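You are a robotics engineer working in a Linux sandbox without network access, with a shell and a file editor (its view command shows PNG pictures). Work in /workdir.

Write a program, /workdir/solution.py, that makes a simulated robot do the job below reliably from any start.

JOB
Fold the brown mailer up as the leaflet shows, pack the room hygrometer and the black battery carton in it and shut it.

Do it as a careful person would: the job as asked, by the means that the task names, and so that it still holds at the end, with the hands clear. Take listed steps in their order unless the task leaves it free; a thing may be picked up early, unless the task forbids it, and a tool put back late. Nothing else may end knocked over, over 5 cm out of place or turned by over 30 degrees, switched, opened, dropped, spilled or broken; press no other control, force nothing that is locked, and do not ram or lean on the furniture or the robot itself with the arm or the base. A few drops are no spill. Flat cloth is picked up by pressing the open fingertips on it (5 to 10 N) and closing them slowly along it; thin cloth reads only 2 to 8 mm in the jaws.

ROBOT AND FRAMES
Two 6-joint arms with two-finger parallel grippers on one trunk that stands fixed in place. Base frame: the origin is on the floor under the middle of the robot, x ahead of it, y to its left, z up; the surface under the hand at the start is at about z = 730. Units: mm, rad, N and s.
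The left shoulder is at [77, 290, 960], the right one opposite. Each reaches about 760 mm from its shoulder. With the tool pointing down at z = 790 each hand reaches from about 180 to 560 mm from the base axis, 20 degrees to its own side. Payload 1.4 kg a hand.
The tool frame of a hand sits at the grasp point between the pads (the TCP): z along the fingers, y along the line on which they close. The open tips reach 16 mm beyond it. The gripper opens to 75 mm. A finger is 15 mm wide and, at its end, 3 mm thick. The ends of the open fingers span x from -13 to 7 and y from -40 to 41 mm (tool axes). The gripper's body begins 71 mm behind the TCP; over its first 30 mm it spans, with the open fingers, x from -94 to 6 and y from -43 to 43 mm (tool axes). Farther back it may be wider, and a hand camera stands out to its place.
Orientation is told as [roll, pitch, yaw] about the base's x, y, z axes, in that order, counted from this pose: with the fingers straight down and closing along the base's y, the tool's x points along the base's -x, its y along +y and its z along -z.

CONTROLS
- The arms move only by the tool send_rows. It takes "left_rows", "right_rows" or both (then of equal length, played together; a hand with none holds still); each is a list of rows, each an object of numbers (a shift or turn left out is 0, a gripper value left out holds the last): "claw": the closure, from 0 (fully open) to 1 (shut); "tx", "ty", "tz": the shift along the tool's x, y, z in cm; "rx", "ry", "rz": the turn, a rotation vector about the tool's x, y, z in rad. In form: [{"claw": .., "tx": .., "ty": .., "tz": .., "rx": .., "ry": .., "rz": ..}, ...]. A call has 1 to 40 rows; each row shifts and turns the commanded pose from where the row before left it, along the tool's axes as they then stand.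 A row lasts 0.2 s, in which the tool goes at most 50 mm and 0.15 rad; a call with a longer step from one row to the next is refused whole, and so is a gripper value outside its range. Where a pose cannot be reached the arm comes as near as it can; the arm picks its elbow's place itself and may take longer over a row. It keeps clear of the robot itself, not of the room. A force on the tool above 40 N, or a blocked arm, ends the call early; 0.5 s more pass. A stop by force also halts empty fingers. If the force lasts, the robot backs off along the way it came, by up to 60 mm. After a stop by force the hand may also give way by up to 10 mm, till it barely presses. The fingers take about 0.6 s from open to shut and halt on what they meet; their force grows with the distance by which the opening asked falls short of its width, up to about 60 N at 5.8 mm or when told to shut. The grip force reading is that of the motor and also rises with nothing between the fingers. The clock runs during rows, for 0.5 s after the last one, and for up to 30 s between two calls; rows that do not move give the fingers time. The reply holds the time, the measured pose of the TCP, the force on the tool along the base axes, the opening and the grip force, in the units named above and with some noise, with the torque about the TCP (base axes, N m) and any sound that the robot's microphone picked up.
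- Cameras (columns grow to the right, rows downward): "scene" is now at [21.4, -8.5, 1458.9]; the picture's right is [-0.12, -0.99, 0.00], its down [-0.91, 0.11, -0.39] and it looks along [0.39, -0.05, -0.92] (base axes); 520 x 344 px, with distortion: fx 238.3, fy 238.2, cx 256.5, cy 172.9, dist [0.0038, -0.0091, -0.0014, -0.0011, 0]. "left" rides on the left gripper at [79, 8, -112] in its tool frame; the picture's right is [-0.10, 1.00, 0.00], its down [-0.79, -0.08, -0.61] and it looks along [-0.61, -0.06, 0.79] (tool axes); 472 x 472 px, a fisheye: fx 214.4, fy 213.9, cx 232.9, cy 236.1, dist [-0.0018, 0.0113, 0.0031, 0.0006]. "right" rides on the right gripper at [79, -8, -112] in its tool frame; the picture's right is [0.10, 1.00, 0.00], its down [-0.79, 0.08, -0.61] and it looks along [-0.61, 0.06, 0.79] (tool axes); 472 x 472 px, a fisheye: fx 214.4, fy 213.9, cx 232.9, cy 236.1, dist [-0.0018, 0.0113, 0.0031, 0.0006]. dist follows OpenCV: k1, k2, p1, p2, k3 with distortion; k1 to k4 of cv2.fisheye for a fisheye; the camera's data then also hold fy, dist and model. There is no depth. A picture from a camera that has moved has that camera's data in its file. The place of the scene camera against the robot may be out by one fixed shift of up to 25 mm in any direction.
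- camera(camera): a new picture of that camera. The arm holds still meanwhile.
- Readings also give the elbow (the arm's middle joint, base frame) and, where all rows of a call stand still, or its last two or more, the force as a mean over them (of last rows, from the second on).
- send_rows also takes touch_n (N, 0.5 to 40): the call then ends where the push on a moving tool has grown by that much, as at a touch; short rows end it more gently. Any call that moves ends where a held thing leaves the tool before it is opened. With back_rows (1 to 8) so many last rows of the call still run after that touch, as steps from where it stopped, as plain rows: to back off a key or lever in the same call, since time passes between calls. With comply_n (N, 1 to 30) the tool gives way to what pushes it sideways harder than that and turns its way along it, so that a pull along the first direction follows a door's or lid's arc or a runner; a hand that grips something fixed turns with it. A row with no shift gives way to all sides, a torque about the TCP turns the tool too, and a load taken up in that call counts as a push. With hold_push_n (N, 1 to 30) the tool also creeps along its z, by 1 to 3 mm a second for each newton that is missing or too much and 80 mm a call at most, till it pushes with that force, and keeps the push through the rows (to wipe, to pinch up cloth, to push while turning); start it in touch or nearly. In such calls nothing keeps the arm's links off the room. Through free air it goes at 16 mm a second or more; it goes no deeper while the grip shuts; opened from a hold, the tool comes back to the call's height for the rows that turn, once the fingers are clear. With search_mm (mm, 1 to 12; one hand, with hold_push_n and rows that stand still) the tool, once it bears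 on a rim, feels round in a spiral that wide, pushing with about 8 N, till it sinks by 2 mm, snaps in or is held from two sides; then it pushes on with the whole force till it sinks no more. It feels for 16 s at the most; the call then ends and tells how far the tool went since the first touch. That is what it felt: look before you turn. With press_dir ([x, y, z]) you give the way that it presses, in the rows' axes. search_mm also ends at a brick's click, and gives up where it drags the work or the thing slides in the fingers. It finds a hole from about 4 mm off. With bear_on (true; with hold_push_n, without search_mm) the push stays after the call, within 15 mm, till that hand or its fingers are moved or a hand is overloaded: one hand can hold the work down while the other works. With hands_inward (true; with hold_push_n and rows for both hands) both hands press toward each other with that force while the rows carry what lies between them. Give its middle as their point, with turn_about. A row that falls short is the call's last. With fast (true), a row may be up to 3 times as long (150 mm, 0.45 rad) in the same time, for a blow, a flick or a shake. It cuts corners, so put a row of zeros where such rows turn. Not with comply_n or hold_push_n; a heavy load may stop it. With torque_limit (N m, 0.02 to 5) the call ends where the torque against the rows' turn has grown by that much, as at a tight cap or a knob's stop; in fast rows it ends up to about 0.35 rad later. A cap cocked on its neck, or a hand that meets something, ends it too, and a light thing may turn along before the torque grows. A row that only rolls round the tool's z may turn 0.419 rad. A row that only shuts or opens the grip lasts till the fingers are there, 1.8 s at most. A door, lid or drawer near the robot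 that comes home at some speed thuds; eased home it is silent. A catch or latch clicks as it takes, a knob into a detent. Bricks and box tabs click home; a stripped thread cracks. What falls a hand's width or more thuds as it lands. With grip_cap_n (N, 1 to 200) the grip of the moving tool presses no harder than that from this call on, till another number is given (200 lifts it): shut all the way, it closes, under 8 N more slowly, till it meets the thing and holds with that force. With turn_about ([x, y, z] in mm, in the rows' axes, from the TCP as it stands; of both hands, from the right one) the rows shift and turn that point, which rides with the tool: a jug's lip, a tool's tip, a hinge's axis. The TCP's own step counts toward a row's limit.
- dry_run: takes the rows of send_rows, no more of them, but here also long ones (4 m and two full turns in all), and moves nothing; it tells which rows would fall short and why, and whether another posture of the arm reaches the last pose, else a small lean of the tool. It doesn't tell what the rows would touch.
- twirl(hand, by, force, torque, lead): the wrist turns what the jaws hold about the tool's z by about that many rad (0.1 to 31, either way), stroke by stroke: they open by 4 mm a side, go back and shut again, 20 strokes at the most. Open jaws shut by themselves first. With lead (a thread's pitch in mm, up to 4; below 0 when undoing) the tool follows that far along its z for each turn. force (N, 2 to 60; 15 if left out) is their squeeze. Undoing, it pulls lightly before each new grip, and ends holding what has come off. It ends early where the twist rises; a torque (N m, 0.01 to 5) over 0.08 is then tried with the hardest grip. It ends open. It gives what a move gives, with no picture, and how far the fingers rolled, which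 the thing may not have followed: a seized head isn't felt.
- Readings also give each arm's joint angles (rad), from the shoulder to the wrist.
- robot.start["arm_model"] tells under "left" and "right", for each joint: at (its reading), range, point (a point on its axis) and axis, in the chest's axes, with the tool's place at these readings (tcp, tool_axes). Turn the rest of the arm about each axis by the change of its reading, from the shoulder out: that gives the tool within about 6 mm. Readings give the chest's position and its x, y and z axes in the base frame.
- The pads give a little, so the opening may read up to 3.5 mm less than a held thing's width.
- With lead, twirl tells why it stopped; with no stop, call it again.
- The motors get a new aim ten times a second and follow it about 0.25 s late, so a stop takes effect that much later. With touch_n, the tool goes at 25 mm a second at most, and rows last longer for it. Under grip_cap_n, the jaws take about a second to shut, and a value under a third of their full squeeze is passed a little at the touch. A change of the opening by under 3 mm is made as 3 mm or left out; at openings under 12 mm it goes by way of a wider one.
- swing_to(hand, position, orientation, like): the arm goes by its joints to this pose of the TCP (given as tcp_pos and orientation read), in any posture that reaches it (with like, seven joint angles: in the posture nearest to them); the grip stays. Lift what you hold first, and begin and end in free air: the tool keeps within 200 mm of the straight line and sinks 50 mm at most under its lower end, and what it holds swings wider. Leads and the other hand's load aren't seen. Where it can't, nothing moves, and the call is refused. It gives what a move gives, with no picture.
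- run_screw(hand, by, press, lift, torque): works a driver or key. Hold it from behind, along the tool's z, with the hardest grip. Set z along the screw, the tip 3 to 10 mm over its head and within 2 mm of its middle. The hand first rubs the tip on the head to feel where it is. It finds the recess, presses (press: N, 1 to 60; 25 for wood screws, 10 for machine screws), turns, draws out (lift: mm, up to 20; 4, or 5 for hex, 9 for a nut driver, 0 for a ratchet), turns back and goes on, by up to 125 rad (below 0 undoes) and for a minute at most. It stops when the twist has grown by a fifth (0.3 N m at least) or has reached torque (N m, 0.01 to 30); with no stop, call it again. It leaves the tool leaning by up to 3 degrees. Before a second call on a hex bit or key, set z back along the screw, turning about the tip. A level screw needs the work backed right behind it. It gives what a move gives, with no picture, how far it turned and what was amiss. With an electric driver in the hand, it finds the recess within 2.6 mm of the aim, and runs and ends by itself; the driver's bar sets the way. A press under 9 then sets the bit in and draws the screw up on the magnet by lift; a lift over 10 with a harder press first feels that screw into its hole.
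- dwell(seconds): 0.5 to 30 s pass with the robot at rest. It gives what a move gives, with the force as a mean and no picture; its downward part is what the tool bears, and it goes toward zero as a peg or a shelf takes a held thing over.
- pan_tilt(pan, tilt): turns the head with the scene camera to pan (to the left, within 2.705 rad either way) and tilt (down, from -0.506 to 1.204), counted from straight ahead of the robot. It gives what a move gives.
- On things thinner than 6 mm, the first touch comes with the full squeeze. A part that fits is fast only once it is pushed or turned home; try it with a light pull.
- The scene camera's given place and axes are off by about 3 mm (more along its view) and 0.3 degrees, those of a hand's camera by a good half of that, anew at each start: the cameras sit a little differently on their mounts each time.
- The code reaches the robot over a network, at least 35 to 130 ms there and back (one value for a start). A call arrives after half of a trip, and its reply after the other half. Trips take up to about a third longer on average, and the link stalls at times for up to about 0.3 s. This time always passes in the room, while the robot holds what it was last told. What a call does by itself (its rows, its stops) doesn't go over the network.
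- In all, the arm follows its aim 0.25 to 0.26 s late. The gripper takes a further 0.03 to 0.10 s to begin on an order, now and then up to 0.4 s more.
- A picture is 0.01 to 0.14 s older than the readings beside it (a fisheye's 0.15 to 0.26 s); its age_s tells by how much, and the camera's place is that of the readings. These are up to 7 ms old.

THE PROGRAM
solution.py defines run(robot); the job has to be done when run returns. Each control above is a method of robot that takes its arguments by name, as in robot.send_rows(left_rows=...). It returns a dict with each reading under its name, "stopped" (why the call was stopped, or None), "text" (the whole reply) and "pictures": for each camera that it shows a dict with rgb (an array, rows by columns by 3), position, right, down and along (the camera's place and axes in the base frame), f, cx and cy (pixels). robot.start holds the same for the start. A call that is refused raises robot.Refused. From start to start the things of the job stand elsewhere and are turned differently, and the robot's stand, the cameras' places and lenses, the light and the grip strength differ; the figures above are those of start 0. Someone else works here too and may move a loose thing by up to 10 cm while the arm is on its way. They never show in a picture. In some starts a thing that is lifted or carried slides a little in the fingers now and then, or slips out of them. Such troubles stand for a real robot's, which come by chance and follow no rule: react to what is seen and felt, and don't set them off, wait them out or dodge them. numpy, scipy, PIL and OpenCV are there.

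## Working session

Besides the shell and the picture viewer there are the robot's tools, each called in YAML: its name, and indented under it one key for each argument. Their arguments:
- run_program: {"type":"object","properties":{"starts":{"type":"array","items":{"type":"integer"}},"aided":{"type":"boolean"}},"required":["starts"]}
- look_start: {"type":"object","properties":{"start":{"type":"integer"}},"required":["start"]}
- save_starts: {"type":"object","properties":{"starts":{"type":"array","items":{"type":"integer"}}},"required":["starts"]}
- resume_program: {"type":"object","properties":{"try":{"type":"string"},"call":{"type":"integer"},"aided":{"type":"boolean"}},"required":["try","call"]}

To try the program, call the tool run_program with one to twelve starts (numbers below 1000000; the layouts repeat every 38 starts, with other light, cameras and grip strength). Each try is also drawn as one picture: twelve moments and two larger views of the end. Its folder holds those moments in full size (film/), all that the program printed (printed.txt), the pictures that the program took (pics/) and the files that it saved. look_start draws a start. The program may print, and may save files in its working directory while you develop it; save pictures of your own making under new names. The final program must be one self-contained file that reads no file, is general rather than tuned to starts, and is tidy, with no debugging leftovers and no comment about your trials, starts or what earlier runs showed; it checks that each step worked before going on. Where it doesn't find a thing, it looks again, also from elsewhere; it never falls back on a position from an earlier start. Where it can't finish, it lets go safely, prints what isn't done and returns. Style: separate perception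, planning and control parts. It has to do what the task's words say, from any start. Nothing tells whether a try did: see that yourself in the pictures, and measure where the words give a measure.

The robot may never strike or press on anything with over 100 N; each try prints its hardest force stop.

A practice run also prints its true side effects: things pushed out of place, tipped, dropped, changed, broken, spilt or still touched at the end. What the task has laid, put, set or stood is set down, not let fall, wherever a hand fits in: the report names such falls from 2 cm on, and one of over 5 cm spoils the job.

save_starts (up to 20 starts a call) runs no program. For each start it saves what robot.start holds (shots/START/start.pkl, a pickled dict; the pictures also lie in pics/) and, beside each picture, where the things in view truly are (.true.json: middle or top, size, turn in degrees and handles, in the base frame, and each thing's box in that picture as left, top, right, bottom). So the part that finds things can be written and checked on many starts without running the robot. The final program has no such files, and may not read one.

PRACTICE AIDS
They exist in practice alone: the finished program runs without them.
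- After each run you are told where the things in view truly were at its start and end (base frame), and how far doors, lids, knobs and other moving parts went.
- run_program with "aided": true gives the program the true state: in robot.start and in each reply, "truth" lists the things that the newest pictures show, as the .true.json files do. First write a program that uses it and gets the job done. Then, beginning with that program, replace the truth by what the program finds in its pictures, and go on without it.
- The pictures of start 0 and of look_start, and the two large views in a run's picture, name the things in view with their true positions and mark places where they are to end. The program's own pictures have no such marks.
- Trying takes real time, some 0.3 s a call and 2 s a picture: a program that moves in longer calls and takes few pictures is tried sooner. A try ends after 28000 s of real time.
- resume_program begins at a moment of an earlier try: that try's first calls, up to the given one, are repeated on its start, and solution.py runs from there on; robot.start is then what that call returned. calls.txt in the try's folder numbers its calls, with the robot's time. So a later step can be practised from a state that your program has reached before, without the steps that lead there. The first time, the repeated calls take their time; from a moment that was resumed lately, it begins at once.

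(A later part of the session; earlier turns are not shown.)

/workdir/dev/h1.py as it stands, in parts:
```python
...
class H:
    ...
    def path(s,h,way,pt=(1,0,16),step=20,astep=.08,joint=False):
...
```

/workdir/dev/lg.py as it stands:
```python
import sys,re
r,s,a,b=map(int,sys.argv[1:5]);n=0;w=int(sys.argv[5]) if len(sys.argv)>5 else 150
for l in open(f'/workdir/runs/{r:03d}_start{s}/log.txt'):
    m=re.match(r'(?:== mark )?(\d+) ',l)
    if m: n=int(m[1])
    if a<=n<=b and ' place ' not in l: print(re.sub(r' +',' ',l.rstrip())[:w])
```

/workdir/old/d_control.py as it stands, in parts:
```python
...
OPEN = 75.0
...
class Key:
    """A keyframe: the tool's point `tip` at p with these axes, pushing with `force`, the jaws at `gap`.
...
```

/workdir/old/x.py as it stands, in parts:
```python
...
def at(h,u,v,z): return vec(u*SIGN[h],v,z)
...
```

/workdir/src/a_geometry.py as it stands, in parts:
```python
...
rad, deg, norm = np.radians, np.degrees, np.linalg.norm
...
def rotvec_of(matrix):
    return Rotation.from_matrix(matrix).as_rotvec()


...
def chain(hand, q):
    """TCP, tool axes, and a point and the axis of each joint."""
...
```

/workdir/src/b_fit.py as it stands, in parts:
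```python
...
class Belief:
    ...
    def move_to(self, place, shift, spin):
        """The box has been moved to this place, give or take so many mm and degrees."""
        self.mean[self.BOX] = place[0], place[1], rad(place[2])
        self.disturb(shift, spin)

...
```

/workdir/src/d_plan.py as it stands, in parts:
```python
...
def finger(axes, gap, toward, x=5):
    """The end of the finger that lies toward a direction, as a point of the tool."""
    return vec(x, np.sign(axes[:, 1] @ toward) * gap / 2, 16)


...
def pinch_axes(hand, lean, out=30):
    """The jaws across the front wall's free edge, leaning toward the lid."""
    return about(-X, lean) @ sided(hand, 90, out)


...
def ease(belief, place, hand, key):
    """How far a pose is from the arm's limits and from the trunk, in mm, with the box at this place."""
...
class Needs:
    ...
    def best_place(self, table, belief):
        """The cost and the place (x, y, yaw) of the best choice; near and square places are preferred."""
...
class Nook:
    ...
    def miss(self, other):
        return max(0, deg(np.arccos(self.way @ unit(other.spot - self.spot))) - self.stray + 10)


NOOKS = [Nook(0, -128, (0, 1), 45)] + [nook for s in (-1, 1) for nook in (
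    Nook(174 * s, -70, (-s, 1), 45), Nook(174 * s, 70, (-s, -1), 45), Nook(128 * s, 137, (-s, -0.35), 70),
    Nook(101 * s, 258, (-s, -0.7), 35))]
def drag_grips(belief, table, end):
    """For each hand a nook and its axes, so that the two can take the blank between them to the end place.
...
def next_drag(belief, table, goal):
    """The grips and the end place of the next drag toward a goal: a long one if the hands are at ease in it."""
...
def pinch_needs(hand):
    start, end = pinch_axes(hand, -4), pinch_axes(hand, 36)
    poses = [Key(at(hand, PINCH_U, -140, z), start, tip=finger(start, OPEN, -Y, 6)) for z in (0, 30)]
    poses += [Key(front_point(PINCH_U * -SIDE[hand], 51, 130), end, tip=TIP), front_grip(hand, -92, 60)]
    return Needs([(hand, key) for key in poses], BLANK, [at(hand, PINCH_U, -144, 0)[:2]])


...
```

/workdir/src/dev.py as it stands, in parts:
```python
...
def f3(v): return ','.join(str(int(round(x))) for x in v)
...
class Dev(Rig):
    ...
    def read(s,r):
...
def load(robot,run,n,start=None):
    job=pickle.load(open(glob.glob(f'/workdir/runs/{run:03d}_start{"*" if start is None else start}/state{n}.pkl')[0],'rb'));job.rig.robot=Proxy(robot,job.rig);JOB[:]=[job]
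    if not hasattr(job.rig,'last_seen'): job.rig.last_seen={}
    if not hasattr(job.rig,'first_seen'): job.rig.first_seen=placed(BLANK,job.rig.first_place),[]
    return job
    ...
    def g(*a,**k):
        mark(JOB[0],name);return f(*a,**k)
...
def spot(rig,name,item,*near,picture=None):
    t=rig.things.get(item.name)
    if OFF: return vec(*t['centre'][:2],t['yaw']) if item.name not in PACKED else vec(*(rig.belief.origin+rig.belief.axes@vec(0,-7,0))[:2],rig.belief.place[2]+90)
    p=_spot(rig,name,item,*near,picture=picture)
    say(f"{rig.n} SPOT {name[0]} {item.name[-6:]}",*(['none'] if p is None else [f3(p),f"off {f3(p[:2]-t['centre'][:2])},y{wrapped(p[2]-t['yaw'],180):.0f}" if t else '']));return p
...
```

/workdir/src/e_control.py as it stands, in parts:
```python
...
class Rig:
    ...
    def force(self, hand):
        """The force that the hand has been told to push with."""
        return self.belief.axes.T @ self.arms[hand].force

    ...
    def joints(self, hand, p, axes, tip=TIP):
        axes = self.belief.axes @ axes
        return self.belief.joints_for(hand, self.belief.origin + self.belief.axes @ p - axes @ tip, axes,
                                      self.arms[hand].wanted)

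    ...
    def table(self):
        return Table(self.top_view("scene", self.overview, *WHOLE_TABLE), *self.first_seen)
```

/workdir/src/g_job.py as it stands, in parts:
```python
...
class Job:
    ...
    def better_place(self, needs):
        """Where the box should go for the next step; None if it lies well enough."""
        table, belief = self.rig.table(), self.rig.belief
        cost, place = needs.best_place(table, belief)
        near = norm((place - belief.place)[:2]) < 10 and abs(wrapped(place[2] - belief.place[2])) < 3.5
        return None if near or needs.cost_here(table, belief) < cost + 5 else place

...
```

```bash
cd /workdir; cat > dev/t70.py <<'E'
import sys,pickle;sys.path.insert(0,'/workdir/src')
import os;os.environ['OFF']='1'
from dev import *
import d_plan
job=pickle.load(open(sys.argv[1],'rb'));rig=job.rig;b=rig.belief;table=rig.table()
if len(sys.argv)>2: d_plan.NOOKS[:]=d_plan.NOOKS[1:]
print({h:pinch_needs(h).best_place(table,b) for h in SIDE})
hand=min(SIDE,key=lambda h:pinch_needs(h).best_place(table,b)[0])
for k in range(6):
    place=job.better_place(pinch_needs(hand))
    if place is None: break
    grips,end=next_drag(b,table,place);m,_=drag_grips(b,table,end)
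    print(f3(b.place),'->',f3(end),'merit %.0f'%m,{h:f3(g[0].spot[:2]) for h,g in grips.items()},[round(grips[h][0].miss(grips[OTHER[h]][0])) for h in SIDE])
    b.move_to(end,1,1)
E
python3 dev/t70.py runs/117_start54/state3.pkl; python3 dev/t70.py runs/117_start54/state3.pkl x
```

```text
{'left': (np.float64(4.870827495686983), array([410.,  40., -90.])), 'right': (np.float64(4.870827495686983), array([410.,  40., -90.]))}
413,66,-199 -> 412,75,-154 merit 14 {'left': '0,-128', 'right': '128,137'} [0, 0]
412,75,-154 -> 411,50,-109 merit 22 {'left': '0,-128', 'right': '174,70'} [6, 0]
411,50,-109 -> 410,-18,-94 merit 27 {'left': '-174,-70', 'right': '174,70'} [0, 0]
410,-18,-94 -> 400,0,-90 merit 26 {'left': '-174,-70', 'right': '174,70'} [0, 0]
{'left': (np.float64(4.870827495686983), array([410.,  40., -90.])), 'right': (np.float64(4.870827495686983), array([410.,  40., -90.]))}
413,66,-199 -> 413,62,-184 merit 26 {'left': '174,-70', 'right': '-101,258'} [0, 0]
413,62,-184 -> 412,79,-169 merit 12 {'left': '174,-70', 'right': '-101,258'} [0, 0]
412,79,-169 -> 411,57,-124 merit 18 {'left': '-174,-70', 'right': '128,137'} [0, 0]
411,57,-124 -> 410,22,-94 merit 26 {'left': '-174,-70', 'right': '174,70'} [0, 0]
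```

```bash
cd /workdir; grep -n "place\|== mark" runs/117_start60/log.txt | head -20 | cut -c1-170; python3 dev/lg.py 117 60 4 75 230 | grep -v "pinch_front:155"
```

```text
1:== mark 0 survey 0,0,0 t0
6:== mark 3 raise_front 394,213,-60 t2
7:   raise_front:58 place 360,120,-100 cost 0+0 here 394,213,-60 0+7 edge 188
8:   raise_front:58 place 360,120,-85 cost 0+2 here 394,213,-60 0+408 edge 188
9:   better_plac:20 place 360,120,-100 cost 0+0 here 394,213,-60 0+7 edge 188
11:== mark 4   pinch_front 394,213,-60 t8
30:   better_plac:20 place 370,140,-90 cost 0+0 here 400,202,-60 0+4 edge 196
32:== mark 23   pinch_front 400,202,-60 t43
50:   better_plac:20 place 370,140,-90 cost 0+0 here 399,201,-60 0+5 edge 196
52:== mark 41   pinch_front 399,201,-60 t73
80:== mark 67 raise_front 416,207,-60 t119
81:   raise_front:58 place 370,140,-90 cost 0+0 here 416,207,-60 0+0 edge 196
82:   raise_front:58 place 370,140,-90 cost 0+1 here 416,207,-60 0+408 edge 196
83:   better_plac:20 place 370,140,-90 cost 0+0 here 416,207,-60 0+0 edge 196
85:== mark 68   pinch_front 416,207,-60 t122
102:   better_plac:20 place 370,140,-90 cost 0+0 here 416,206,-60 0+0 edge 196
104:== mark 85   pinch_front 416,206,-60 t153
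122:   better_plac:20 place 370,140,-90 cost 0+0 here 416,206,-60 0+0 edge 196
124:== mark 103   pinch_front 416,206,-60 t183
143:   better_plac:20 place 370,140,-90 cost 0+0 here 420,208,-60 0+0 edge 196
4 lay_out:40 r 541,-451,242 e-1,-1,2 F2,2,1 g75 box16,-3,1,y0
== mark 4 pinch_front 394,213,-60 t8
5 pinch_front:148 l -87,-138,31 e-3,-2,-1 F0,1,0 g75 box16,-3,1,y0
6 LOOK l q0.61 c2 n112 tip -101,-134,36 box3,-4,1,y0
7 pinch_front:151 l -86,-136,12 e-2,0,0 F-1,1,2 g75 box3,-4,1,y0
8 pinch_front:152 l -87,-139,0 e-3,-3,0 F-1,1,5 g75 box3,-4,1,y0 CLEAR -8,587,14 ['stopped in row 9 (left hand): the force on the tool passed i']
9 pinch_front:152 l -92,-140,-2 e-8,-5,-2 F-7,-2,34 g75 r 528,-451,242 e-2,-1,2 F3,1,0 g75 box3,-4,1,y0 CLEAR -8,587,14
15 pinch_front:156 l -92,-138,-2 e-8,-3,-2 F-4,-7,28 g73/4 box4,-5,2,y0
16 pinch_front:159 l -92,-60,-1 e-8,1,-2 F-4,-5,29 g58 box4,-5,2,y0 CLEAR -12,604,29
17 pinch_front:159 l -90,-42,0 e-6,18,-1 r4,2,1 F-2,3,16 g0 box5,-6,2,y0
18 pinch_front:159 l -91,-67,2 e-7,-6,1 F-2,-1,22 g0/18 box5,-6,2,y0
19 pinch_front:159 l -91,-67,2 e-7,-6,1 F-1,0,18 g0/18 box5,-6,2,y0
20 pinch_front:160 l -91,-67,2 e-7,-6,1 F-1,-2,17 g0/18 box5,-6,2,y0
21 pinch_front:162 l -85,-59,73 e-1,1,2 F0,3,0 g75 box5,-6,2,y0
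22 LOOK l q0.59 c0 n118 s58,54,59,59 tip -85,-58,73 box4,-5,2,y0 F~0(0)/0.6
23 lay_out:40 r 523,-455,241 e-3,-1,1 F2,0,1 g75 box4,-5,2,y0
== mark 23 pinch_front 400,202,-60 t43
24 pinch_front:148 l -91,-139,30 e-7,-3,-2 F0,2,2 g75 box4,-5,2,y0
25 LOOK l q0.61 c0 n107 tip -92,-139,30 box4,-5,2,y0
26 pinch_front:151 l -86,-136,11 e-2,-1,-1 F0,1,3 g75 box4,-5,2,y0
27 pinch_front:152 l -91,-139,-2 e-7,-4,-2 F-3,0,29 g75 box4,-5,2,y0 CLEAR 1,579,22
32 pinch_front:156 l -90,-138,-1 e-6,-3,-1 F-4,-6,28 g73/6 box4,-5,2,y0
33 pinch_front:159 l -86,-63,3 e-2,-2,0 F-2,0,9 g68 box5,-5,2,y0 CLEAR -14,601,27 ['stopped in row 4 (left hand): the force on the tool passed i']
34 pinch_front:159 l -89,-56,-1 e-5,4,-3 F-6,-4,33 g45 r 522,-455,241 e-3,-2,1 F1,1,1 g75 box4,-6,2,y0 CLEAR -14,601,17
35 pinch_front:159 l -89,-58,-1 e-5,2,-4 F-6,-1,30 g23 box4,-6,2,y0
36 pinch_front:159 l -88,-56,-1 e-4,5,-4 F-4,1,22 g0/6 box4,-6,2,y0
37 pinch_front:159 l -88,-65,3 e-4,-4,1 r-2,1,2 F-1,0,18 g0/6 box4,-6,2,y0
38 pinch_front:160 l -88,-65,3 e-4,-5,1 F-3,0,19 g0/6 box4,-6,2,y0
39 pinch_front:162 l -81,-60,71 e3,1,-1 F0,2,0 g75 box4,-6,2,y0
40 LOOK l q0.59 c1 n116 s56,53,55,55 tip -81,-58,72 box4,-5,2,y-0 F~1(0)/0.6
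41 lay_out:40 r 519,-457,241 e-4,-2,1 F2,1,1 g75 box4,-5,2,y-0
== mark 41 pinch_front 399,201,-60 t73
42 pinch_front:148 l -90,-138,27 e-6,-3,-5 F0,1,1 g75 box4,-5,2,y-0
43 LOOK l q0.60 c1 n103 tip -91,-138,28 box3,-4,2,y-0
44 pinch_front:151 l -86,-135,10 e-2,1,-2 F0,1,2 g75 box3,-4,2,y-0
45 pinch_front:152 l -91,-138,-1 e-7,-2,-1 F-7,-2,37 g75 box3,-4,2,y-0 CLEAR -1,576,21
52 pinch_front:156 l -88,-136,1 e-4,0,1 F-3,-2,7 g72 box3,-4,2,y-0 ['stopped in row 1 (left hand): the force on the tool passed i']
53 pinch_front:156 l -91,-135,-1 e-7,0,-1 F-3,-7,28 g65/7 r 518,-458,241 e-4,-3,1 F1,0,0 g75 box4,-5,2,y-0
54 pinch_front:159 l -88,-65,3 e-4,-4,2 F-2,-1,8 g65/6 box4,-3,2,y1 F=5 CLEAR -10,599,29 ['stopped in row 4 (left hand): the arm was blocked (hand on s']
55 pinch_front:159 l -88,-65,3 e-4,-4,2 F-2,-2,8 g65/6 r 518,-457,241 e-4,-2,1 F-1,1,0 g75 box4,-3,2,y1 CLEAR -10,599,17 ['stopped in row 4 (left hand): the arm was blocked (hand on s']
!! Trouble in raising the front wall: stopped in row 4 (left hand): the arm was blocked (hand on something outside); the commanded pose is now the measured one ['raise_front:62', 'pinch_front:159', 'move:194', 'play:176']
56 let_go:25 l -117,-63,55 e0,-2,0 F1,0,-1 g75 box6,16,2,y-0 F=0
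57 rise:41 l -113,-95,108 e-1,-1,-2 F1,-1,-1 g75 box6,16,2,y-0
58 <lambda>:44 l -306,28,239 e0,-2,-1 F-1,-3,-1 g75 box6,16,2,y-0
59 <lambda>:44 l -319,33,223 e-13,3,-17 F1,3,0 g75 box6,16,2,y-0
60 <lambda>:44 l -318,37,223 e0,1,-2 F0,4,1 g75 box6,16,2,y-0
61 LOOK s q0.67 c1 n173 at 417,208,-60 box4,-3,2,y0 F~-2(0)/0.7
62 overlook:63 l -50,-106,208 e1,-1,-2 F0,1,2 g75 box4,-3,2,y0
63 LOOK l q0.64 c0 n131 s78,78,77,72,32 tip -49,-105,208 box5,-3,2,y0 F~0(0)/0.7
64 take_stock:81 l -312,7,239 e-4,-2,-1 F0,-3,-2 g75 box5,-3,2,y0 [mb nut -263,269,7,y-30]
65 overlook:63 r 30,-160,210 e-7,-5,1 F2,-7,-2 g75 box5,-3,2,y0 CLEAR 140,245,1
66 LOOK r q0.63 c0 n147 s79,79,77,71,53 tip 29,-157,207 box3,-2,2,y0 F~-1(0)/0.7
67 take_stock:81 r 523,-472,240 e1,-2,0 F4,1,2 g75 box3,-2,2,y0
== mark 67 raise_front 416,207,-60 t119
68 lay_out:40 r 524,-471,239 e2,-1,-1 F4,1,2 g75 box3,-2,2,y0
== mark 68 pinch_front 416,207,-60 t122
69 pinch_front:148 l -88,-137,29 e-4,-1,-1 F0,2,-2 g75 box3,-2,2,y0
70 LOOK l q0.60 c1 n103 tip -90,-138,29 box3,-2,2,y0
71 pinch_front:151 l -84,-138,11 e0,-3,-1 F-1,0,1 g75 box3,-2,2,y0
72 pinch_front:152 l -89,-139,-1 e-5,-3,-1 F-3,-1,28 g75 box3,-2,2,y0
```

```bash
cd /workdir; python3 dev/lg.py 117 62 10 45 230 | grep -v "pinch_front:155"; cat dev/pinch.py; python3 dev/pinch.py '11[67]_*'
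```

```text
10 LOOK l q0.67 c1 n45 tip -179,-72,69 box4,0,2,y0
11 LOOK r q0.56 c1 n112 tip 174,73,68 box3,1,2,y0
12 lay_out:40 r 493,-119,241 e-1,0,1 F2,3,0 g75 box3,1,2,y0
== mark 12 pinch_front 382,16,-89 t24
13 pinch_front:148 l -86,-136,30 e-2,-1,-2 F1,3,-1 g75 box3,1,2,y0
14 LOOK l q0.57 c2 n103 tip -90,-138,32 box3,2,2,y0
15 pinch_front:151 l -85,-136,13 e-1,-1,1 F-1,0,2 g75 box3,2,2,y0
16 pinch_front:152 l -89,-136,-1 e-5,0,-1 F-2,-1,29 g75 box3,2,2,y0
21 pinch_front:156 l -89,-135,-1 e-5,1,-1 F-3,-7,29 g73/6 box3,1,2,y0
22 pinch_front:159 l -86,-59,4 e-2,1,2 F0,-2,1 g59 box3,4,2,y0 ['stopped in row 4 (left hand): the arm was blocked (hand on s']
23 pinch_front:159 l -92,-58,-2 e-8,2,-4 F-4,-1,30 g43/4 r 493,-120,241 e-1,-2,0 F2,1,1 g75 box3,4,2,y0
24 pinch_front:159 l -90,-62,-2 e-6,-2,-4 F-3,-3,29 g23 box3,4,2,y0
25 pinch_front:159 l -88,-60,-2 e-4,1,-4 F0,-1,22 g0 box3,3,2,y0
26 pinch_front:159 l -87,-69,3 e-3,-8,1 F2,-2,19 g0 box3,3,2,y0
27 pinch_front:160 l -87,-69,3 e-3,-8,1 F0,-1,19 g0 box3,3,2,y0
28 pinch_front:162 l -86,-61,67 e-2,-1,-5 F0,4,-1 g75 box3,5,2,y0
29 LOOK l q0.57 c1 n114 s48,44,49,49 tip -87,-68,67 box1,-1,2,y0 F~0(0)/0.6
30 lay_out:40 r 491,-126,240 e-1,-3,0 F-1,0,1 g75 box1,-1,2,y0
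== mark 30 pinch_front 387,14,-89 t55
31 pinch_front:148 l -90,-139,25 e-6,-3,-6 F0,0,1 g75 box1,-1,2,y0
32 LOOK l q0.57 c0 n99 tip -90,-138,25 box1,0,2,y0
33 pinch_front:151 l -87,-136,10 e-3,-1,-2 F-2,1,2 g75 box1,0,2,y0
34 pinch_front:152 l -91,-137,-1 e-7,-1,-1 F-4,0,30 g75 box1,0,2,y0
39 pinch_front:156 l -90,-136,-1 e-6,0,-1 F-4,-7,29 g73/6 box1,-1,2,y0
40 pinch_front:159 l -88,-60,3 e-4,0,1 F-1,-2,8 g67/5 box1,-1,2,y0 F=3 ['stopped in row 4 (left hand): the arm was blocked (hand on s']
41 pinch_front:159 l -88,-60,3 e-4,0,1 F-2,-2,7 g67/4 r 490,-126,240 e-2,-3,0 F-1,1,0 g75 box1,-1,2,y0 ['stopped in row 4 (left hand): the arm was blocked (hand on s']
!! Trouble in raising the front wall: stopped in row 4 (left hand): the arm was blocked (hand on something outside); the commanded pose is now the measured one ['raise_front:62', 'pinch_front:159', 'move:194', 'play:176']
42 let_go:25 l -120,-62,52 e-3,-2,-4 F0,0,-2 g75 box3,17,2,y-2 F=0
43 rise:41 l -115,-98,106 e-2,-2,-4 F1,-1,-2 g75 box3,17,2,y-2
44 <lambda>:44 l -467,-111,242 e1,-1,3 F2,-3,-2 g75 box3,17,2,y-2
45 <lambda>:44 l -475,-115,224 e-8,-5,-16 r0,4,-1 F-2,3,2 g75 box3,17,2,y-2
import sys,re,glob
TAG={str(i+1):t for i,l in enumerate(open('/workdir/src/f_steps.py')) for p,t in (('Key(force=-22 * UP)','LAND'),('Key(axes=pinch_axes(hand, lean))','LEAN'),('rows=1), rest=3, grip_cap_n=7','SHUT'),('lean + more','LEVER')) if p in l}
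for d in sorted(sum((glob.glob(f'/workdir/runs/{a}') for a in sys.argv[1:]),[])):
    print('##',d.split('/')[-1]);cur=None;n=0
    for l in open(d+'/log.txt'):
        if l.startswith('== mark'):
            if cur: print(cur[:230])
            cur=None
            if 'pinch_front' in l:
                n+=1;w=l.split();cur=f'{w[2]} {w[4]}';k=0;seen=0
                if n>6: break
        elif cur:
            m=re.match(r'\d+ pinch_front:(\d+) (\w) (\S+) e(\S+)( r\S+)? F(\S+) g(\S+) box(\S+)(.*)',l)
            if m:
                F=re.search(r' F=(\S+)',m[9]);F=' F'+F[1] if F else '';seen+=1
                if 'LEAN' in TAG.get(m[1],''): k+=1
                elif TAG.get(m[1])=='LAND': cur+=f' {m[2]} e{m[4]}{m[5] or ""} b{m[8]}{F}'
                elif TAG.get(m[1])=='SHUT': cur+=f' k{k} g{m[7]}{F}'
                elif TAG.get(m[1])=='LEVER': cur+=f' |g{m[7]}{F}'
                elif F: cur+=' >'+F
            elif 'LOOK' in l and 'F~' in l and seen>4: cur+=' '+re.search(r'F~\S+',l)[0];seen=-99
## 116_start40
15 373,-60,-96 l e-6,-10,-4 b-3,1,2,y0 k4 g73/5 |g67/19 F2 |g67/17 F11 |g60/8 F26 |g37 F5 F~6(6)/0.4
32 370,-58,-95 l e-5,-9,-4 b-3,1,2,y0 k4 g73/5 |g69/6 F7 |g68/14 F15 |g61/8 F31 |g59/14 F47 > F16 F~15(16)/0.4
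49 372,-59,-95 l e-6,-10,-4 b-3,0,2,y0 k5 g70/6 |g65/15 F20 |g63/14 F29 |g58/10 F44 |g56/15 F62 > F31 F~32(31)/0.5
67 371,-59,-95 l e-6,-10,-5 b-3,0,2,y-0 k5 g63/5 |g56/4 F41 |g39/3 F67 |g19 F100 |g2/24 F130 > F69 F~68(69)/0.8
## 116_start41
14 383,126,-91 l e-4,-3,-3 b0,5,2,y0 k5 g67/16 |g68/5 F4 |g67/13 F12 |g44 F6 |g21 F~8(6)/0.5
32 383,124,-91 l e-3,-4,-2 b0,6,2,y0 k5 g70/4 |g68/8 F9 |g67/15 F17 |g61/8 F32 |g59/15 F50 > F23 F~23(23)/0.6
50 384,123,-92 l e-4,-4,-3 b0,6,2,y1 k5 g61/5 |g58/13 F28 |g56/14 F36 |g55/15 F50 |g52/12 F70 > F36 F~36(36)/0.6
68 384,123,-92 l e-4,-6,-3 b0,7,1,y-0 k3 g61/5 |g51/2 F42 |g37/4 F65 |g2/46 F108 |g4/16 F126 > F69 F~68(69)/0.8
## 116_start42
13 391,29,-114 r e13,-3,-6 b0,1,2,y0 k7 g73/5 |g68/6 F3 |g68/14 F12 |g56 F6 |g25 F~5(7)/0.3
35 392,26,-114 r e12,-3,-8 b-1,-1,2,y-0 k9 g73/5 |g72/5 F11 |g71/13 F20 |g59/9 F36 |g58/13 F55 > F22 F~21(22)/0.4
57 394,24,-114 r e11,-3,-7 b-3,0,2,y-1 k8 g70/5 |g65/4 F27 |g60/11 F37 |g55/15 F52 |g53/14 F72 > F38 F~35(38)/0.6
78 397,24,-114 > F35 r e12,-3,-7 b-2,1,2,y0 k7 g61/5 |g46 F51 |g27 F78 |g8 F110 |g3/20 F129 > F70 F~69(70)/0.8
## 116_start44
4 403,2,-60 l e-11,-3,-5 b-3,6,1,y0 k5 g73/5 |g66/19 F2 |g66/16 F11 |g56 F6 |g31 F~7(6)/0.5
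22 408,8,-60 l e-13,-3,-7 b-2,6,2,y0 k7 g73/5 |g68/16 F10 |g68/13 F18 |g58/12 F33 |g58/15 F52 > F24 F~26(24)/0.5
42 409,9,-61 l e-13,-4,-6 b-1,7,2,y1 k5 g67/5 |g57/4 F34 |g44/5 F57 |g28 F88 |g2/50 F128 > F130 > F69 F~69(69)/0.8
## 116_start45
4 349,78,-104 l e-2,-6,0 b2,0,1,y0 k3 g73/4 |g64/19 F2 |g64/17 F10 |g32 F4 |g10 F~5(4)/0.4
20 353,68,-104 l e-2,-4,0 b3,1,2,y0 k4 g72/5 |g68/10 F6 |g67/14 F14 |g59/11 F29 |g58/16 F47 > F21 F~22(21)/0.4
37 353,67,-104 l e-2,-6,-1 b3,1,2,y0 k4 g70/5 |g62/15 F25 |g60/12 F34 |g56/13 F48 |g53/14 F68 > F35 F~35(35)/0.5
54 353,67,-104 l e-2,-4,-1 b4,2,2,y0 k3 g62/6 |g52 F42 |g36 F67 |g16 F98 |g2/17 F128 > F69 F~69(69)/0.8
## 116_start46
13 379,60,-91 l e-5,-8,-2 b0,2,2,y-0 k4 g73/6 |g66/8 F2 |g65/15 F11 |g47 F6 |g22 F~5(6)/0.4
30 379,60,-91 l e-5,-6,-2 b1,1,2,y-0 k4 g72/6 |g66/15 F9 |g66/13 F17 |g58/15 F32 |g58/15 F50 > F22 F~23(22)/0.4
47 381,59,-91 l e-5,-5,-2 b1,-1,2,y-0 k4 g69/4 |g60/13 F26 |g58/11 F35 |g55/14 F49 |g53/10 F68 > F35 F~34(35)/0.5
64 381,58,-91 l e-5,-5,-2 b1,0,2,y-0 k4 g62/5 |g22/3 F73 |g3/16 F97 |g3/16 F111 |g7/19 F118 > F121 > F64 F~63(64)/0.7
## 116_start47
15 424,17,-90 l e-6,-6,-3 b-2,2,2,y-0 k5 g67/6 |g66/7 F4 |g66/15 F12 |g37 F5 |g14 F~6(6)/0.5
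33 422,15,-89 l e-6,-6,-3 b-2,3,2,y1 k4 g73/6 |g67/18 F7 |g67/15 F15 |g61/9 F30 |g59/16 F48 > F20 F~20(20)/0.4
50 423,15,-88 l e-6,-7,-4 b-1,3,2,y0 k4 g70/7 |g62/14 F23 |g62/11 F32 |g56/14 F46 |g55/13 F65 > F33 F~33(33)/0.5
67 424,16,-89 l e-8,-6,-4 b-1,2,2,y1 k4 g62/7 |g29/4 F67 |g13 F90 |g2/19 F112 |g2/18 F129 > F68 F~68(68)/0.8
## 116_start48
14 380,124,-90 l e-5,-10,-3 b2,2,2,y0 k3 g63/5 |g59/19 F4 |g59/17 F11 |g59/17 F25 |g58/15 F43 > F15 F~16(15)/0.4
30 380,122,-90 l e-2,-6,-2 b1,3,2,y0 k3 g69/5 |g65/5 F18 |g64/11 F26 |g59/7 F40 |g57/14 F59 > F29 F~29(29)/0.5
46 380,122,-90 l e-4,-9,-3 b1,3,2,y0 k3 g61/5 |g50/4 F40 |g34/5 F65 |g18/3 F93 |g13/14 F110 > F62 F~62(62)/0.8
## 116_start49
14 429,62,-68 l e-9,-5,-5 b1,3,2,y-0 k5 g73/6 |g70/8 F2 |g69/14 F11 |g62/9 F27 |g41 F7 F~7(7)/0.5
32 429,63,-68 l e-8,-5,-5 b3,2,2,y-0 k7 g73/6 |g70/10 F10 |g70/14 F19 |g63/8 F35 |g59/14 F52 > F23 F~25(23)/0.5
52 428,65,-68 l e-8,-5,-4 b3,3,2,y0 k6 g66/5 |g64/5 F28 |g63/13 F37 |g60/8 F54 |g53/13 F70 > F36 F~35(36)/0.7
71 434,64,-68 l e-9,-5,-5 b3,2,2,y-0 k6 g59/8 |g47 F54 |g12/4 F94 |g2/41 F115 |g2/17 F132 > F71 F~70(71)/0.8
## 116_start59
30 305,-94,-60 r e0,-3,0 b-2,2,2,y0 k5 g67/9 |g67/8 F4 |g66/14 F12 |g31 F6 |g2 F~4(6)/0.4
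48 304,-98,-61 r e0,-3,0 b-4,1,2,y1 k4 g69/5 |g64/15 F11 |g62/13 F18 |g59/12 F32 |g58/15 F51 > F24 F~24(24)/0.5
65 305,-98,-61 r e0,-3,0 b-4,2,2,y1 k5 g65/4 |g61/5 F31 |g54/10 F48 |g46/14 F63 |g42/10 F86 > F98 > F52 F~51(52)/0.7
83 307,-97,-61 r e0,-4,1 b-2,2,2,y-0 k2 g50/5 |g32 F64 |g15 F87 |g2/41 F111 |g2/18 F129 > F69 F~68(69)/0.7
## 117_start50
37 351,80,-107 l e-2,-2,-1 b2,5,2,y0 k3 g63/20 |g61/5 F4 |g61/15 F11 |g44 F3 |g23 F~5(4)/0.4
53 351,80,-107 l e-1,-3,-1 b3,3,2,y0 k4 g73/6 |g67/16 F7 |g66/14 F15 |g59/17 F28 |g58/12 F46 > F20 F~20(20)/0.4
70 352,79,-108 l e-2,-3,-1 b3,2,2,y1 k4 g68/4 |g65/6 F23 |g64/10 F31 |g58/7 F46 |g55/11 F64 > F32 F~33(32)/0.4
87 351,80,-108 l e-2,-3,-1 b3,3,2,y1 k4 g63/4 |g51/3 F46 |g36/4 F69 |g16 F100 |g2/48 F129 > F69 F~68(69)/0.8
## 117_start51
34 361,17,-96 l e-4,-5,-2 b-2,3,2,y-0 k5 g70/6 |g65/4 F3 |g65/14 F12 |g34 F5 |g0 F~6(5)/0.5
52 363,14,-96 l e-5,-4,-2 b-3,2,2,y-0 k4 g73/4 |g66/8 F7 |g65/12 F16 |g59/15 F28 |g59/13 F46 > F21 F~21(21)/0.4
69 364,13,-96 l e-6,-8,-3 b-2,1,2,y-0 k4 g66/5 |g62/5 F24 |g59/10 F34 |g55/13 F49 |g53/12 F68 > F34 F~34(34)/0.5
86 364,13,-96 l e-6,-6,-2 b-2,1,2,y-0 k4 g62/5 |g50/3 F45 |g24/3 F77 |g3/15 F109 |g4/18 F127 > F68 F~67(68)/0.8
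## 117_start52
26 406,85,-90 l e-5,-6,-3 b-2,3,2,y-0 k5 g68/6 |g68/6 F4 |g67/14 F12 |g40 F7 |g0/36 F~7(7)/0.4
44 404,84,-90 l e-3,-4,-2 b-2,4,2,y0 k4 g73/5 |g70/9 F9 |g70/14 F18 |g62/7 F33 |g58/17 F47 > F21 F~21(21)/0.5
61 407,84,-90 l e-4,-6,-3 b-1,4,2,y0 k4 g70/6 |g64/14 F24 |g63/10 F33 |g56/15 F47 |g55/11 F65 > F32 F~32(32)/0.5
78 412,84,-91 l e-4,-5,-3 b-1,4,1,y1 k2 g63/7 |g57/9 F35 |g39/4 F63 |g14 F100 |g3/21 F127 > F69 F~69(69)/0.8
## 117_start54
47 528,18,-161 r e9,2,-9 b-1,6,2,y-0 k8 g72/6 |g68/11 F4 |g68/13 F13 |g54 F8 |g31 F~7(8)/0.4
68 526,19,-161 r e11,2,-11 b-2,7,2,y-0 k8 g70/7 |g69/5 F11 |g68/12 F19 |g61/8 F34 |g58/13 F53 > F25 F~24(25)/0.5
89 526,17,-160 > F21 r e10,1,-10 b-4,8,2,y0 k9 g66/6 |g66/5 F25 |g63/10 F34 |g57/6 F50 |g54/14 F69 > F67 F~37(36)/0.6
112 528,15,-160 > F13 r e10,0,-10 b-5,10,18,y-0,t14 k10 g60/7 |g39 F2 |g21 F9 |g0/13 F12 |g0/13 F~12(12)/0.4
135 530,8,-162 r e9,2,-9 b-4,7,2,y-0 k8 g69/7 |g69/6 F16 |g67/11 F24 |g59/3 F40 |g54/12 F60 > F24 F~24(24)/0.5
157 531,7,-161 > F21 r e10,2,-9 b-3,9,2,y0 k9 g69/4 |g66/9 F24 |g59/8 F34 |g56/14 F49 |g55/13 F69 > F33 F~34(33)/0.5
## 117_start55
4 402,-73,-78 l e-12,-2,-7 b-1,-4,1,y0 k6 g73/6 |g70/5 F3 |g69/14 F12 |g65/10 F29 |g48 F9 F~10(9)/0.4
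23 394,-71,-78 l e-9,-2,-4 b0,-3,2,y1 k7 g73/6 |g69/6 F12 |g68/14 F21 |g58/16 F37 |g58/15 F55 > F27 F~26(27)/0.5
43 397,-70,-79 l e-9,-2,-6 b1,-3,2,y-0 k6 g66/5 |g60/13 |g56/12 F37 |g54/15 F52 |g53/14 F71 > F36 F~36(36)/0.6
62 398,-70,-79 l e-10,-3,-5 b1,-2,2,y-0 k6 g61/5 |g47 F49 |g30 F74 |g12 F105 |g3/20 F129 > F99 F~70(70)/0.8
## 117_start56
14 374,140,-91 l e-2,-4,-1 b4,3,2,y-1 k3 g70/6 |g64/6 F3 |g64/15 F11 |g31 F4 |g10 F~6(5)/0.4
30 373,139,-91 l e-2,-4,-1 b3,3,2,y-0 k3 g69/6 |g66/6 F7 |g66/15 F15 |g59/8 F25 |g59/12 F43 > F18 F~19(18)/0.4
46 375,138,-91 l e-3,-5,-1 b4,3,2,y-1 k4 g69/5 |g62/8 F21 |g62/12 F30 |g56/12 F43 |g56/10 F62 > F31 F~31(31)/0.5
63 379,137,-92 l e-3,-4,-2 b4,2,2,y-0 k3 g64/5 |g58/9 F33 |g55/10 F42 |g50/16 F56 |g50/10 F75 > F39 F~39(39)/0.6
79 384,137,-92 l e-3,-5,-2 b4,2,2,y-0 k3 g59/6 |g34/2 F61 |g18/2 F83 |g3/5 F111 |g3/23 F127 > F67 F~67(67)/0.8
## 117_start57
4 448,-80,-106 r e7,-5,-3 b2,-5,2,y-0 k5 g73/6 |g70/9 F3 |g69/14 F12 |g64/9 F28 |g45 F7 F~6(7)/0.3
33 429,-72,-99 r e5,-6,-3 b-2,-1,2,y0 k5 g73/6 |g71/6 F10 |g70/13 F19 |g58/13 F33 |g58/16 F52 > F24 F~23(24)/0.4
51 431,-71,-99 r e5,-6,-3 b-4,-1,2,y0 k5 g67/5 |g62/14 F28 |g59/12 F37 |g55/15 F51 |g52/14 F71 > F36 F~34(36)/0.6
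69 433,-71,-99 r e5,-7,-2 b-3,-2,2,y0 k6 g60/6 |g49 F52 |g17/2 F89 |g2/26 F113 |g2/26 F132 > F70 F~70(70)/0.8
## 117_start58
13 440,-67,-84 l e-8,-8,-5 b2,2,2,y0 k5 g73/5 |g68/10 |g67/16 F10 |g43 F0 |g14 F~1(0)/0.5
31 437,-66,-83 l e-8,-7,-5 b2,1,2,y-0 k5 g73/6 |g67/19 F2 |g67/15 F10 |g44 F2 |g0/32 F~3(2)/0.5
49 433,-67,-82 l e-7,-7,-4 b1,2,2,y0 k5 g73/6 |g67/19 F5 |g66/16 F14 |g59/18 F28 |g59/15 F46 > F16 F~16(16)/0.4
67 433,-66,-82 l e-7,-7,-5 b2,2,2,y-0 k6 g70/6 |g66/5 F19 |g65/12 F27 |g58/14 F42 |g57/15 F60 > F31 F~30(31)/0.6
86 436,-66,-82 l e-8,-8,-6 b2,1,2,y0 k5 g64/6 |g48/4 F48 |g31/2 F74 |g10 F106 |g2/20 F130 > F71 F~70(71)/0.8
## 117_start60
4 394,213,-60 l e-3,-3,0 b3,-4,1,y0 k5 g73/4 |g58 |g0 |g0/18 |g0/18 F~0(0)/0.6
23 400,202,-60 l e-7,-4,-2 b4,-5,2,y0 k4 g73/6 |g68 |g23 |g0/6 |g0/6 F~1(0)/0.6
41 399,201,-60 l e-7,-2,-1 b3,-4,2,y-0 k6 g72 |g65/6 F5 F~-2(0)/0.7
68 416,207,-60 l e-5,-3,-1 b3,-2,2,y0 k4 g73/5 |g65/20 F2 |g65/15 F10 |g46 F5 |g20 F~6(5)/0.5
85 416,206,-60 l e-6,-4,-1 b3,-3,2,y-0 k5 g73/6 |g67/8 |g66/15 F15 |g59/5 F30 |g59/15 F48 > F22 F~24(22)/0.6
103 416,206,-60 l e-7,-6,-2 b5,-2,2,y-0 k5 g65/5 |g59/18 F24 |g59/14 F33 |g56/13 F48 |g54/14 F67 > F35 F~36(35)/0.7
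## 117_start61
13 377,17,-92 l e-6,-6,-2 b0,3,2,y0 k4 g70/5 |g56 |g37 |g16 |g1 F~-0(0)/0.6
30 377,17,-92 l e-5,-6,-2 b0,2,2,y-0 k4 g73/6 |g59 |g40 |g20 |g1 F~0(0)/0.5
47 373,16,-91 l e-6,-5,-2 b0,1,2,y-1 k5 g67/8 |g67/6 F4 |g67/16 F12 |g56 F6 |g26 F~7(6)/0.4
65 373,17,-91 l e-6,-4,-2 b0,1,2,y0 k5 g70/5 |g65/17 F10 |g65/15 F18 |g58/14 F32 |g58/14 F51 > F23 F~23(23)/0.5
83 373,16,-91 l e-5,-5,-2 b1,2,2,y0 k3 g64/7 |g57/13 F27 |g55/14 F35 |g55/11 F49 |g54/11 F68 > F35 F~35(35)/0.5
99 376,16,-91 l e-5,-6,-2 b0,1,2,y-1 k3 g62/6 |g49/3 F43 |g29 F72 |g11 F102 |g4/19 F125 > F68 F~67(68)/0.8
## 117_start62
12 382,16,-89 l e-5,0,-1 b3,2,2,y0 k4 g73/6 |g59 |g23 |g0 |g0 F~0(0)/0.6
30 387,14,-89 l e-7,-1,-1 b1,0,2,y0 k4 g73/6 |g67/5 F3 F~-2(0)/0.7
54 402,15,-91 r e7,-9,-5 b4,3,2,y-0 k5 g70/6 |g67/6 F3 |g67/15 F11 |g59 F5 |g26 F~5(6)/0.3
72 396,13,-92 r e6,-10,-5 b5,2,2,y-0 k6 g72/6 |g68/8 F9 |g68/14 F18 |g58/11 F30 |g58/17 F47 > F21 F~20(21)/0.4
91 397,12,-92 r e7,-11,-6 b5,2,2,y-0 k7 g60/15 |g56/11 F27 |g56/16 F35 |g55/13 F49 |g54/12 F68 > F35 F~33(35)/0.5
111 396,12,-92 r e7,-10,-6 b5,2,1,y0 k5 g59/6 |g47/3 F50 |g25/5 F79 |g3/11 F111 |g4/16 F128 > F68 F~67(68)/0.8
## 117_start63
15 377,126,-88 l e-3,-6,-2 b3,4,2,y-0 k2 g73/6 |g63/16 F2 |g61/14 F10 |g43 F0 |g15 F~2(1)/0.5
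30 376,124,-88 l e-3,-5,-1 b2,4,2,y-0 k4 g69/5 |g66/6 F4 |g65/14 F12 |g59/16 F26 |g59/16 F44 > F19 F~21(19)/0.4
47 375,123,-88 l e-4,-7,-2 b3,5,2,y-0 k4 g61/7 |g57/16 F24 |g57/15 F32 |g56/15 F46 |g55/13 F65 > F33 F~34(33)/0.6
64 376,124,-87 l e-5,-7,-2 b2,3,2,y0 k2 g63/5 |g52 F39 |g33/2 F67 |g16 F97 |g3/17 F125 > F67 F~67(67)/0.8
```

```bash
cd /workdir; cat > dev/t71.py <<'E'
import sys,pickle,glob,re;sys.path.insert(0,'/workdir/src')
from a_geometry import *
rows=[]
for d in sorted(glob.glob('/workdir/runs/11[67]_*')):
    log=open(d+'/log.txt').read()
    stop={int(m[1]):m[2] for m in re.finditer(r"^(\d+) .*\['stopped in row \d+ \(\w+ hand\): the (\w+ \w+)",log,re.M)}
    f=open(d+'/joints.pkl','rb');prev=None
    while True:
        try: n,at,h,wanted,loaded,drift,q,force,meas,cmd=pickle.load(f)
        except EOFError: break
        if norm(force)<5: continue
        qc=loaded+drift*np.array([.003,.02,.012,.011,.01,.01])
        p,R=chain(h,qc)[:2];p0,R0=chain(h,wanted)[:2]
        rows.append((norm(p-p0),deg(norm(rotvec_of(R.T@R0))),d[-7:],n,at,round(meas[2]),round(force[2]),stop.get(n,'')))
rows.sort(reverse=True)
seen={}
for r in rows:
    k=(r[2],r[4],r[7])
    if k in seen: continue
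    seen[k]=1
    if len(seen)<32 or r[7]: print('%.0f %.0f'%r[:2],*r[2:])
E
python3 dev/t71.py
```

```text
161 26 start54 72 pinch_front:152 26 -22 
145 23 start54 81 pinch_front:156 21 -22 
145 23 start54 80 pinch_front:155 21 -22 
136 21 start54 86 pinch_front:160 24 -18 
136 21 start54 85 pinch_front:159 23 -18 
130 21 start54 232 pinch_front:159 4 -18 force on
127 18 start57 100 pin_blank:193 24 -20 
126 18 start56 97 pin_blank:193 22 -20 
125 17 start63 81 pin_blank:193 25 -20 
125 18 start49 102 pin_blank:193 23 -20 
123 17 start60 189 pin_blank:193 24 -20 
121 17 start41 86 pin_blank:193 24 -20 
119 16 start48 75 pin_blank:193 24 -20 
118 16 start52 107 pin_blank:193 24 -20 
117 21 start58 24 pinch_front:159 26 -22 
115 16 start46 83 pin_blank:193 23 -20 
112 16 start44 74 pin_blank:193 23 -20 
112 15 start47 96 pin_blank:193 24 -20 
111 18 start58 90 pinch_front:152 27 -22 
108 19 start42 19 pinch_front:152 31 -22 
107 15 start45 84 pin_blank:193 24 -20 
106 20 start40 25 pinch_front:159 26 -22 
106 15 start42 113 pin_blank:193 23 -20 
105 19 start42 50 pinch_front:159 28 -22 
105 16 start50 116 pin_blank:193 24 -20 
105 19 start44 46 pinch_front:152 26 -22 
104 17 start58 91 pinch_front:155 26 -22 
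104 18 start55 66 pinch_front:152 27 -22 
104 20 start62 65 pinch_front:159 26 -22 
104 17 start42 83 pinch_front:155 28 -22 
103 15 start61 117 pin_blank:193 26 -20 
71 14 start62 22 pinch_front:159 1 -22 arm was
59 13 start60 33 pinch_front:159 9 -22 force on
58 11 start60 8 pinch_front:152 5 -22 force on
55 12 start60 55 pinch_front:159 8 -22 arm was
48 8 start48 58 pinch_front:159 5 -18 force on
37 4 start54 30 catch_up:99 10 -6 force on
33 7 start60 52 pinch_front:156 7 -22 force on
25 3 start52 246 seat_wall:403 0 -8 held thing
```

```bash
cd /workdir; cat > dev/t72.py <<'E'
import re,glob,sys
for d in sorted(glob.glob('/workdir/runs/%s'%sys.argv[1])):
    out=[];cur=[]
    for l in open(d+'/log.txt'):
        if l.startswith('== mark') and cur: out.append(' '.join(cur));cur=[]
        m=re.match(r'\d+ pinch_front:(\d+) \w \S+ e\S+( r\S+)? F(\S+) g(\S+)',l)
        if m and m[1] in sys.argv[2].split(','): cur.append(m[3].split(',')[2]+('!' if 'stopped' in l else ''))
    print(d[-2:],' | '.join(out[:3]))
E
python3 dev/t72.py '11[67]_*' 152,156,159
```

```text
40 26 27 26 26 19 14 | 28 27 26 26 22 18 | 26 27 27 28 21 17
41 23 21 24 23 16 13 | 24 22 25 24 19 16 | 21 23 26 24 19 16
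42 31 29 32 30 24 15 | 28 27 28 28 22 21 | 29 29 29 29 26 21
44 26 29 29 29 23 13 | 27 29 27 28 24 21 | 26 26 26 26 21 15
45 28 24 24 26 15 15 | 28 28 27 26 19 19 | 29 27 26 25 21 19
46 29 26 25 26 17 14 | 27 28 25 26 21 18 | 27 27 26 25 21 17
47 24 26 25 27 17 15 | 27 27 27 28 23 18 | 27 27 26 26 21 18
48 23 21 25 22 18 15 | 25 23 24 23 21 16 | 24 25 23 22 15 5! 22
49 27 28 27 28 22 16 | 29 28 29 28 24 19 | 29 29 29 28 25 19
59 21 18 20 21 12 11 | 25 20 22 22 16 15 | 25 20 22 23 18 15
50 24 23 24 22 14 12 | 25 23 24 23 18 16 | 26 22 24 23 19 16
51 27 25 25 26 16 14 | 24 23 24 24 17 16 | 28 28 25 24 21 19
52 26 24 25 24 16 11 | 26 25 25 23 19 17 | 26 26 24 24 19 16
54 27 21 20 20 16 20 | 26 21 21 22 18 23 | 27 21 21 22 18 23
55 29 30 30 28 27 19 | 26 28 28 27 23 19 | 27 27 26 28 23 20
56 22 21 24 24 12 12 | 24 23 24 23 16 16 | 26 22 24 24 17 15
57 30 29 29 28 23 16 | 28 27 25 26 18 18 | 28 27 27 26 22 18
58 28 26 26 26 20 14 | 28 28 26 26 20 14 | 27 28 27 27 22 21
60 5! 34 28 29 16 22 18 | 29 28 9! 33 30 22 18 | 37 7! 28 8! 8!
61 27 26 26 23 18 15 | 28 27 24 23 17 14 | 26 27 27 26 19 13
62 29 29 1! 30 29 22 19 | 30 29 8! 7! | 26 27 26 26 19 13
63 28 27 25 20 15 10 | 28 27 25 26 21 16 | 26 25 27 27 21 17
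```

```bash
cd /workdir; cat > dev/t73.py <<'E'
import sys,pickle,glob;sys.path.insert(0,'/workdir/src')
import os;os.environ['OFF']='1'
from dev import *
for s,n,hand in ((60,4,'left'),(60,41,'left'),(60,68,'left'),(62,12,'left'),(56,14,'left'),(63,15,'left'),(50,37,'left')):
    job=pickle.load(open(f'/workdir/runs/117_start{s}/state{n}.pkl','rb'));rig=job.rig;b=rig.belief
    start=pinch_axes(hand,-4)
    print(s,f3(b.place),[round(ease(b,b.place,h,k)) for h,k in pinch_needs(hand).poses],[round(ease(b,b.place,hand,Key(at(hand,PINCH_U,-140,z),start,tip=finger(start,OPEN,-Y,6)))) for z in (-15,-30,-45)])
E
python3 dev/t73.py; grep -h "pinch_front.*CLEAR" runs/11[67]_*/log.txt | awk '{print $2,$NF}' | head -30
```

```text
60 394,213,-60 [18, 18, 110, 38] [19, 22, 26]
60 399,201,-60 [21, 21, 108, 42] [21, 25, 29]
60 416,207,-60 [39, 39, 93, 59] [39, 43, 46]
62 382,16,-89 [45, 45, 41, 61] [46, 48, 50]
56 374,140,-91 [39, 41, 34, 58] [39, 39, 39]
63 377,126,-88 [37, 39, 50, 56] [37, 37, 37]
50 351,80,-107 [33, 36, 19, 59] [34, 34, 34]
pinch_front:159 -1,449,67
pinch_front:159 3,451,67
pinch_front:159 -3,475,60
pinch_front:159 -3,475,60
pinch_front:159 0,477,60
pinch_front:159 1,589,15
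pinch_front:159 1,590,16
pinch_front:152 i']
pinch_front:152 -8,587,14
pinch_front:159 -12,604,29
pinch_front:152 1,579,22
pinch_front:159 i']
pinch_front:159 -14,601,17
pinch_front:152 -1,576,21
pinch_front:159 s']
pinch_front:159 s']
pinch_front:159 1,612,34
pinch_front:159 -1,612,33
pinch_front:159 -1,599,37
pinch_front:159 2,598,39
```

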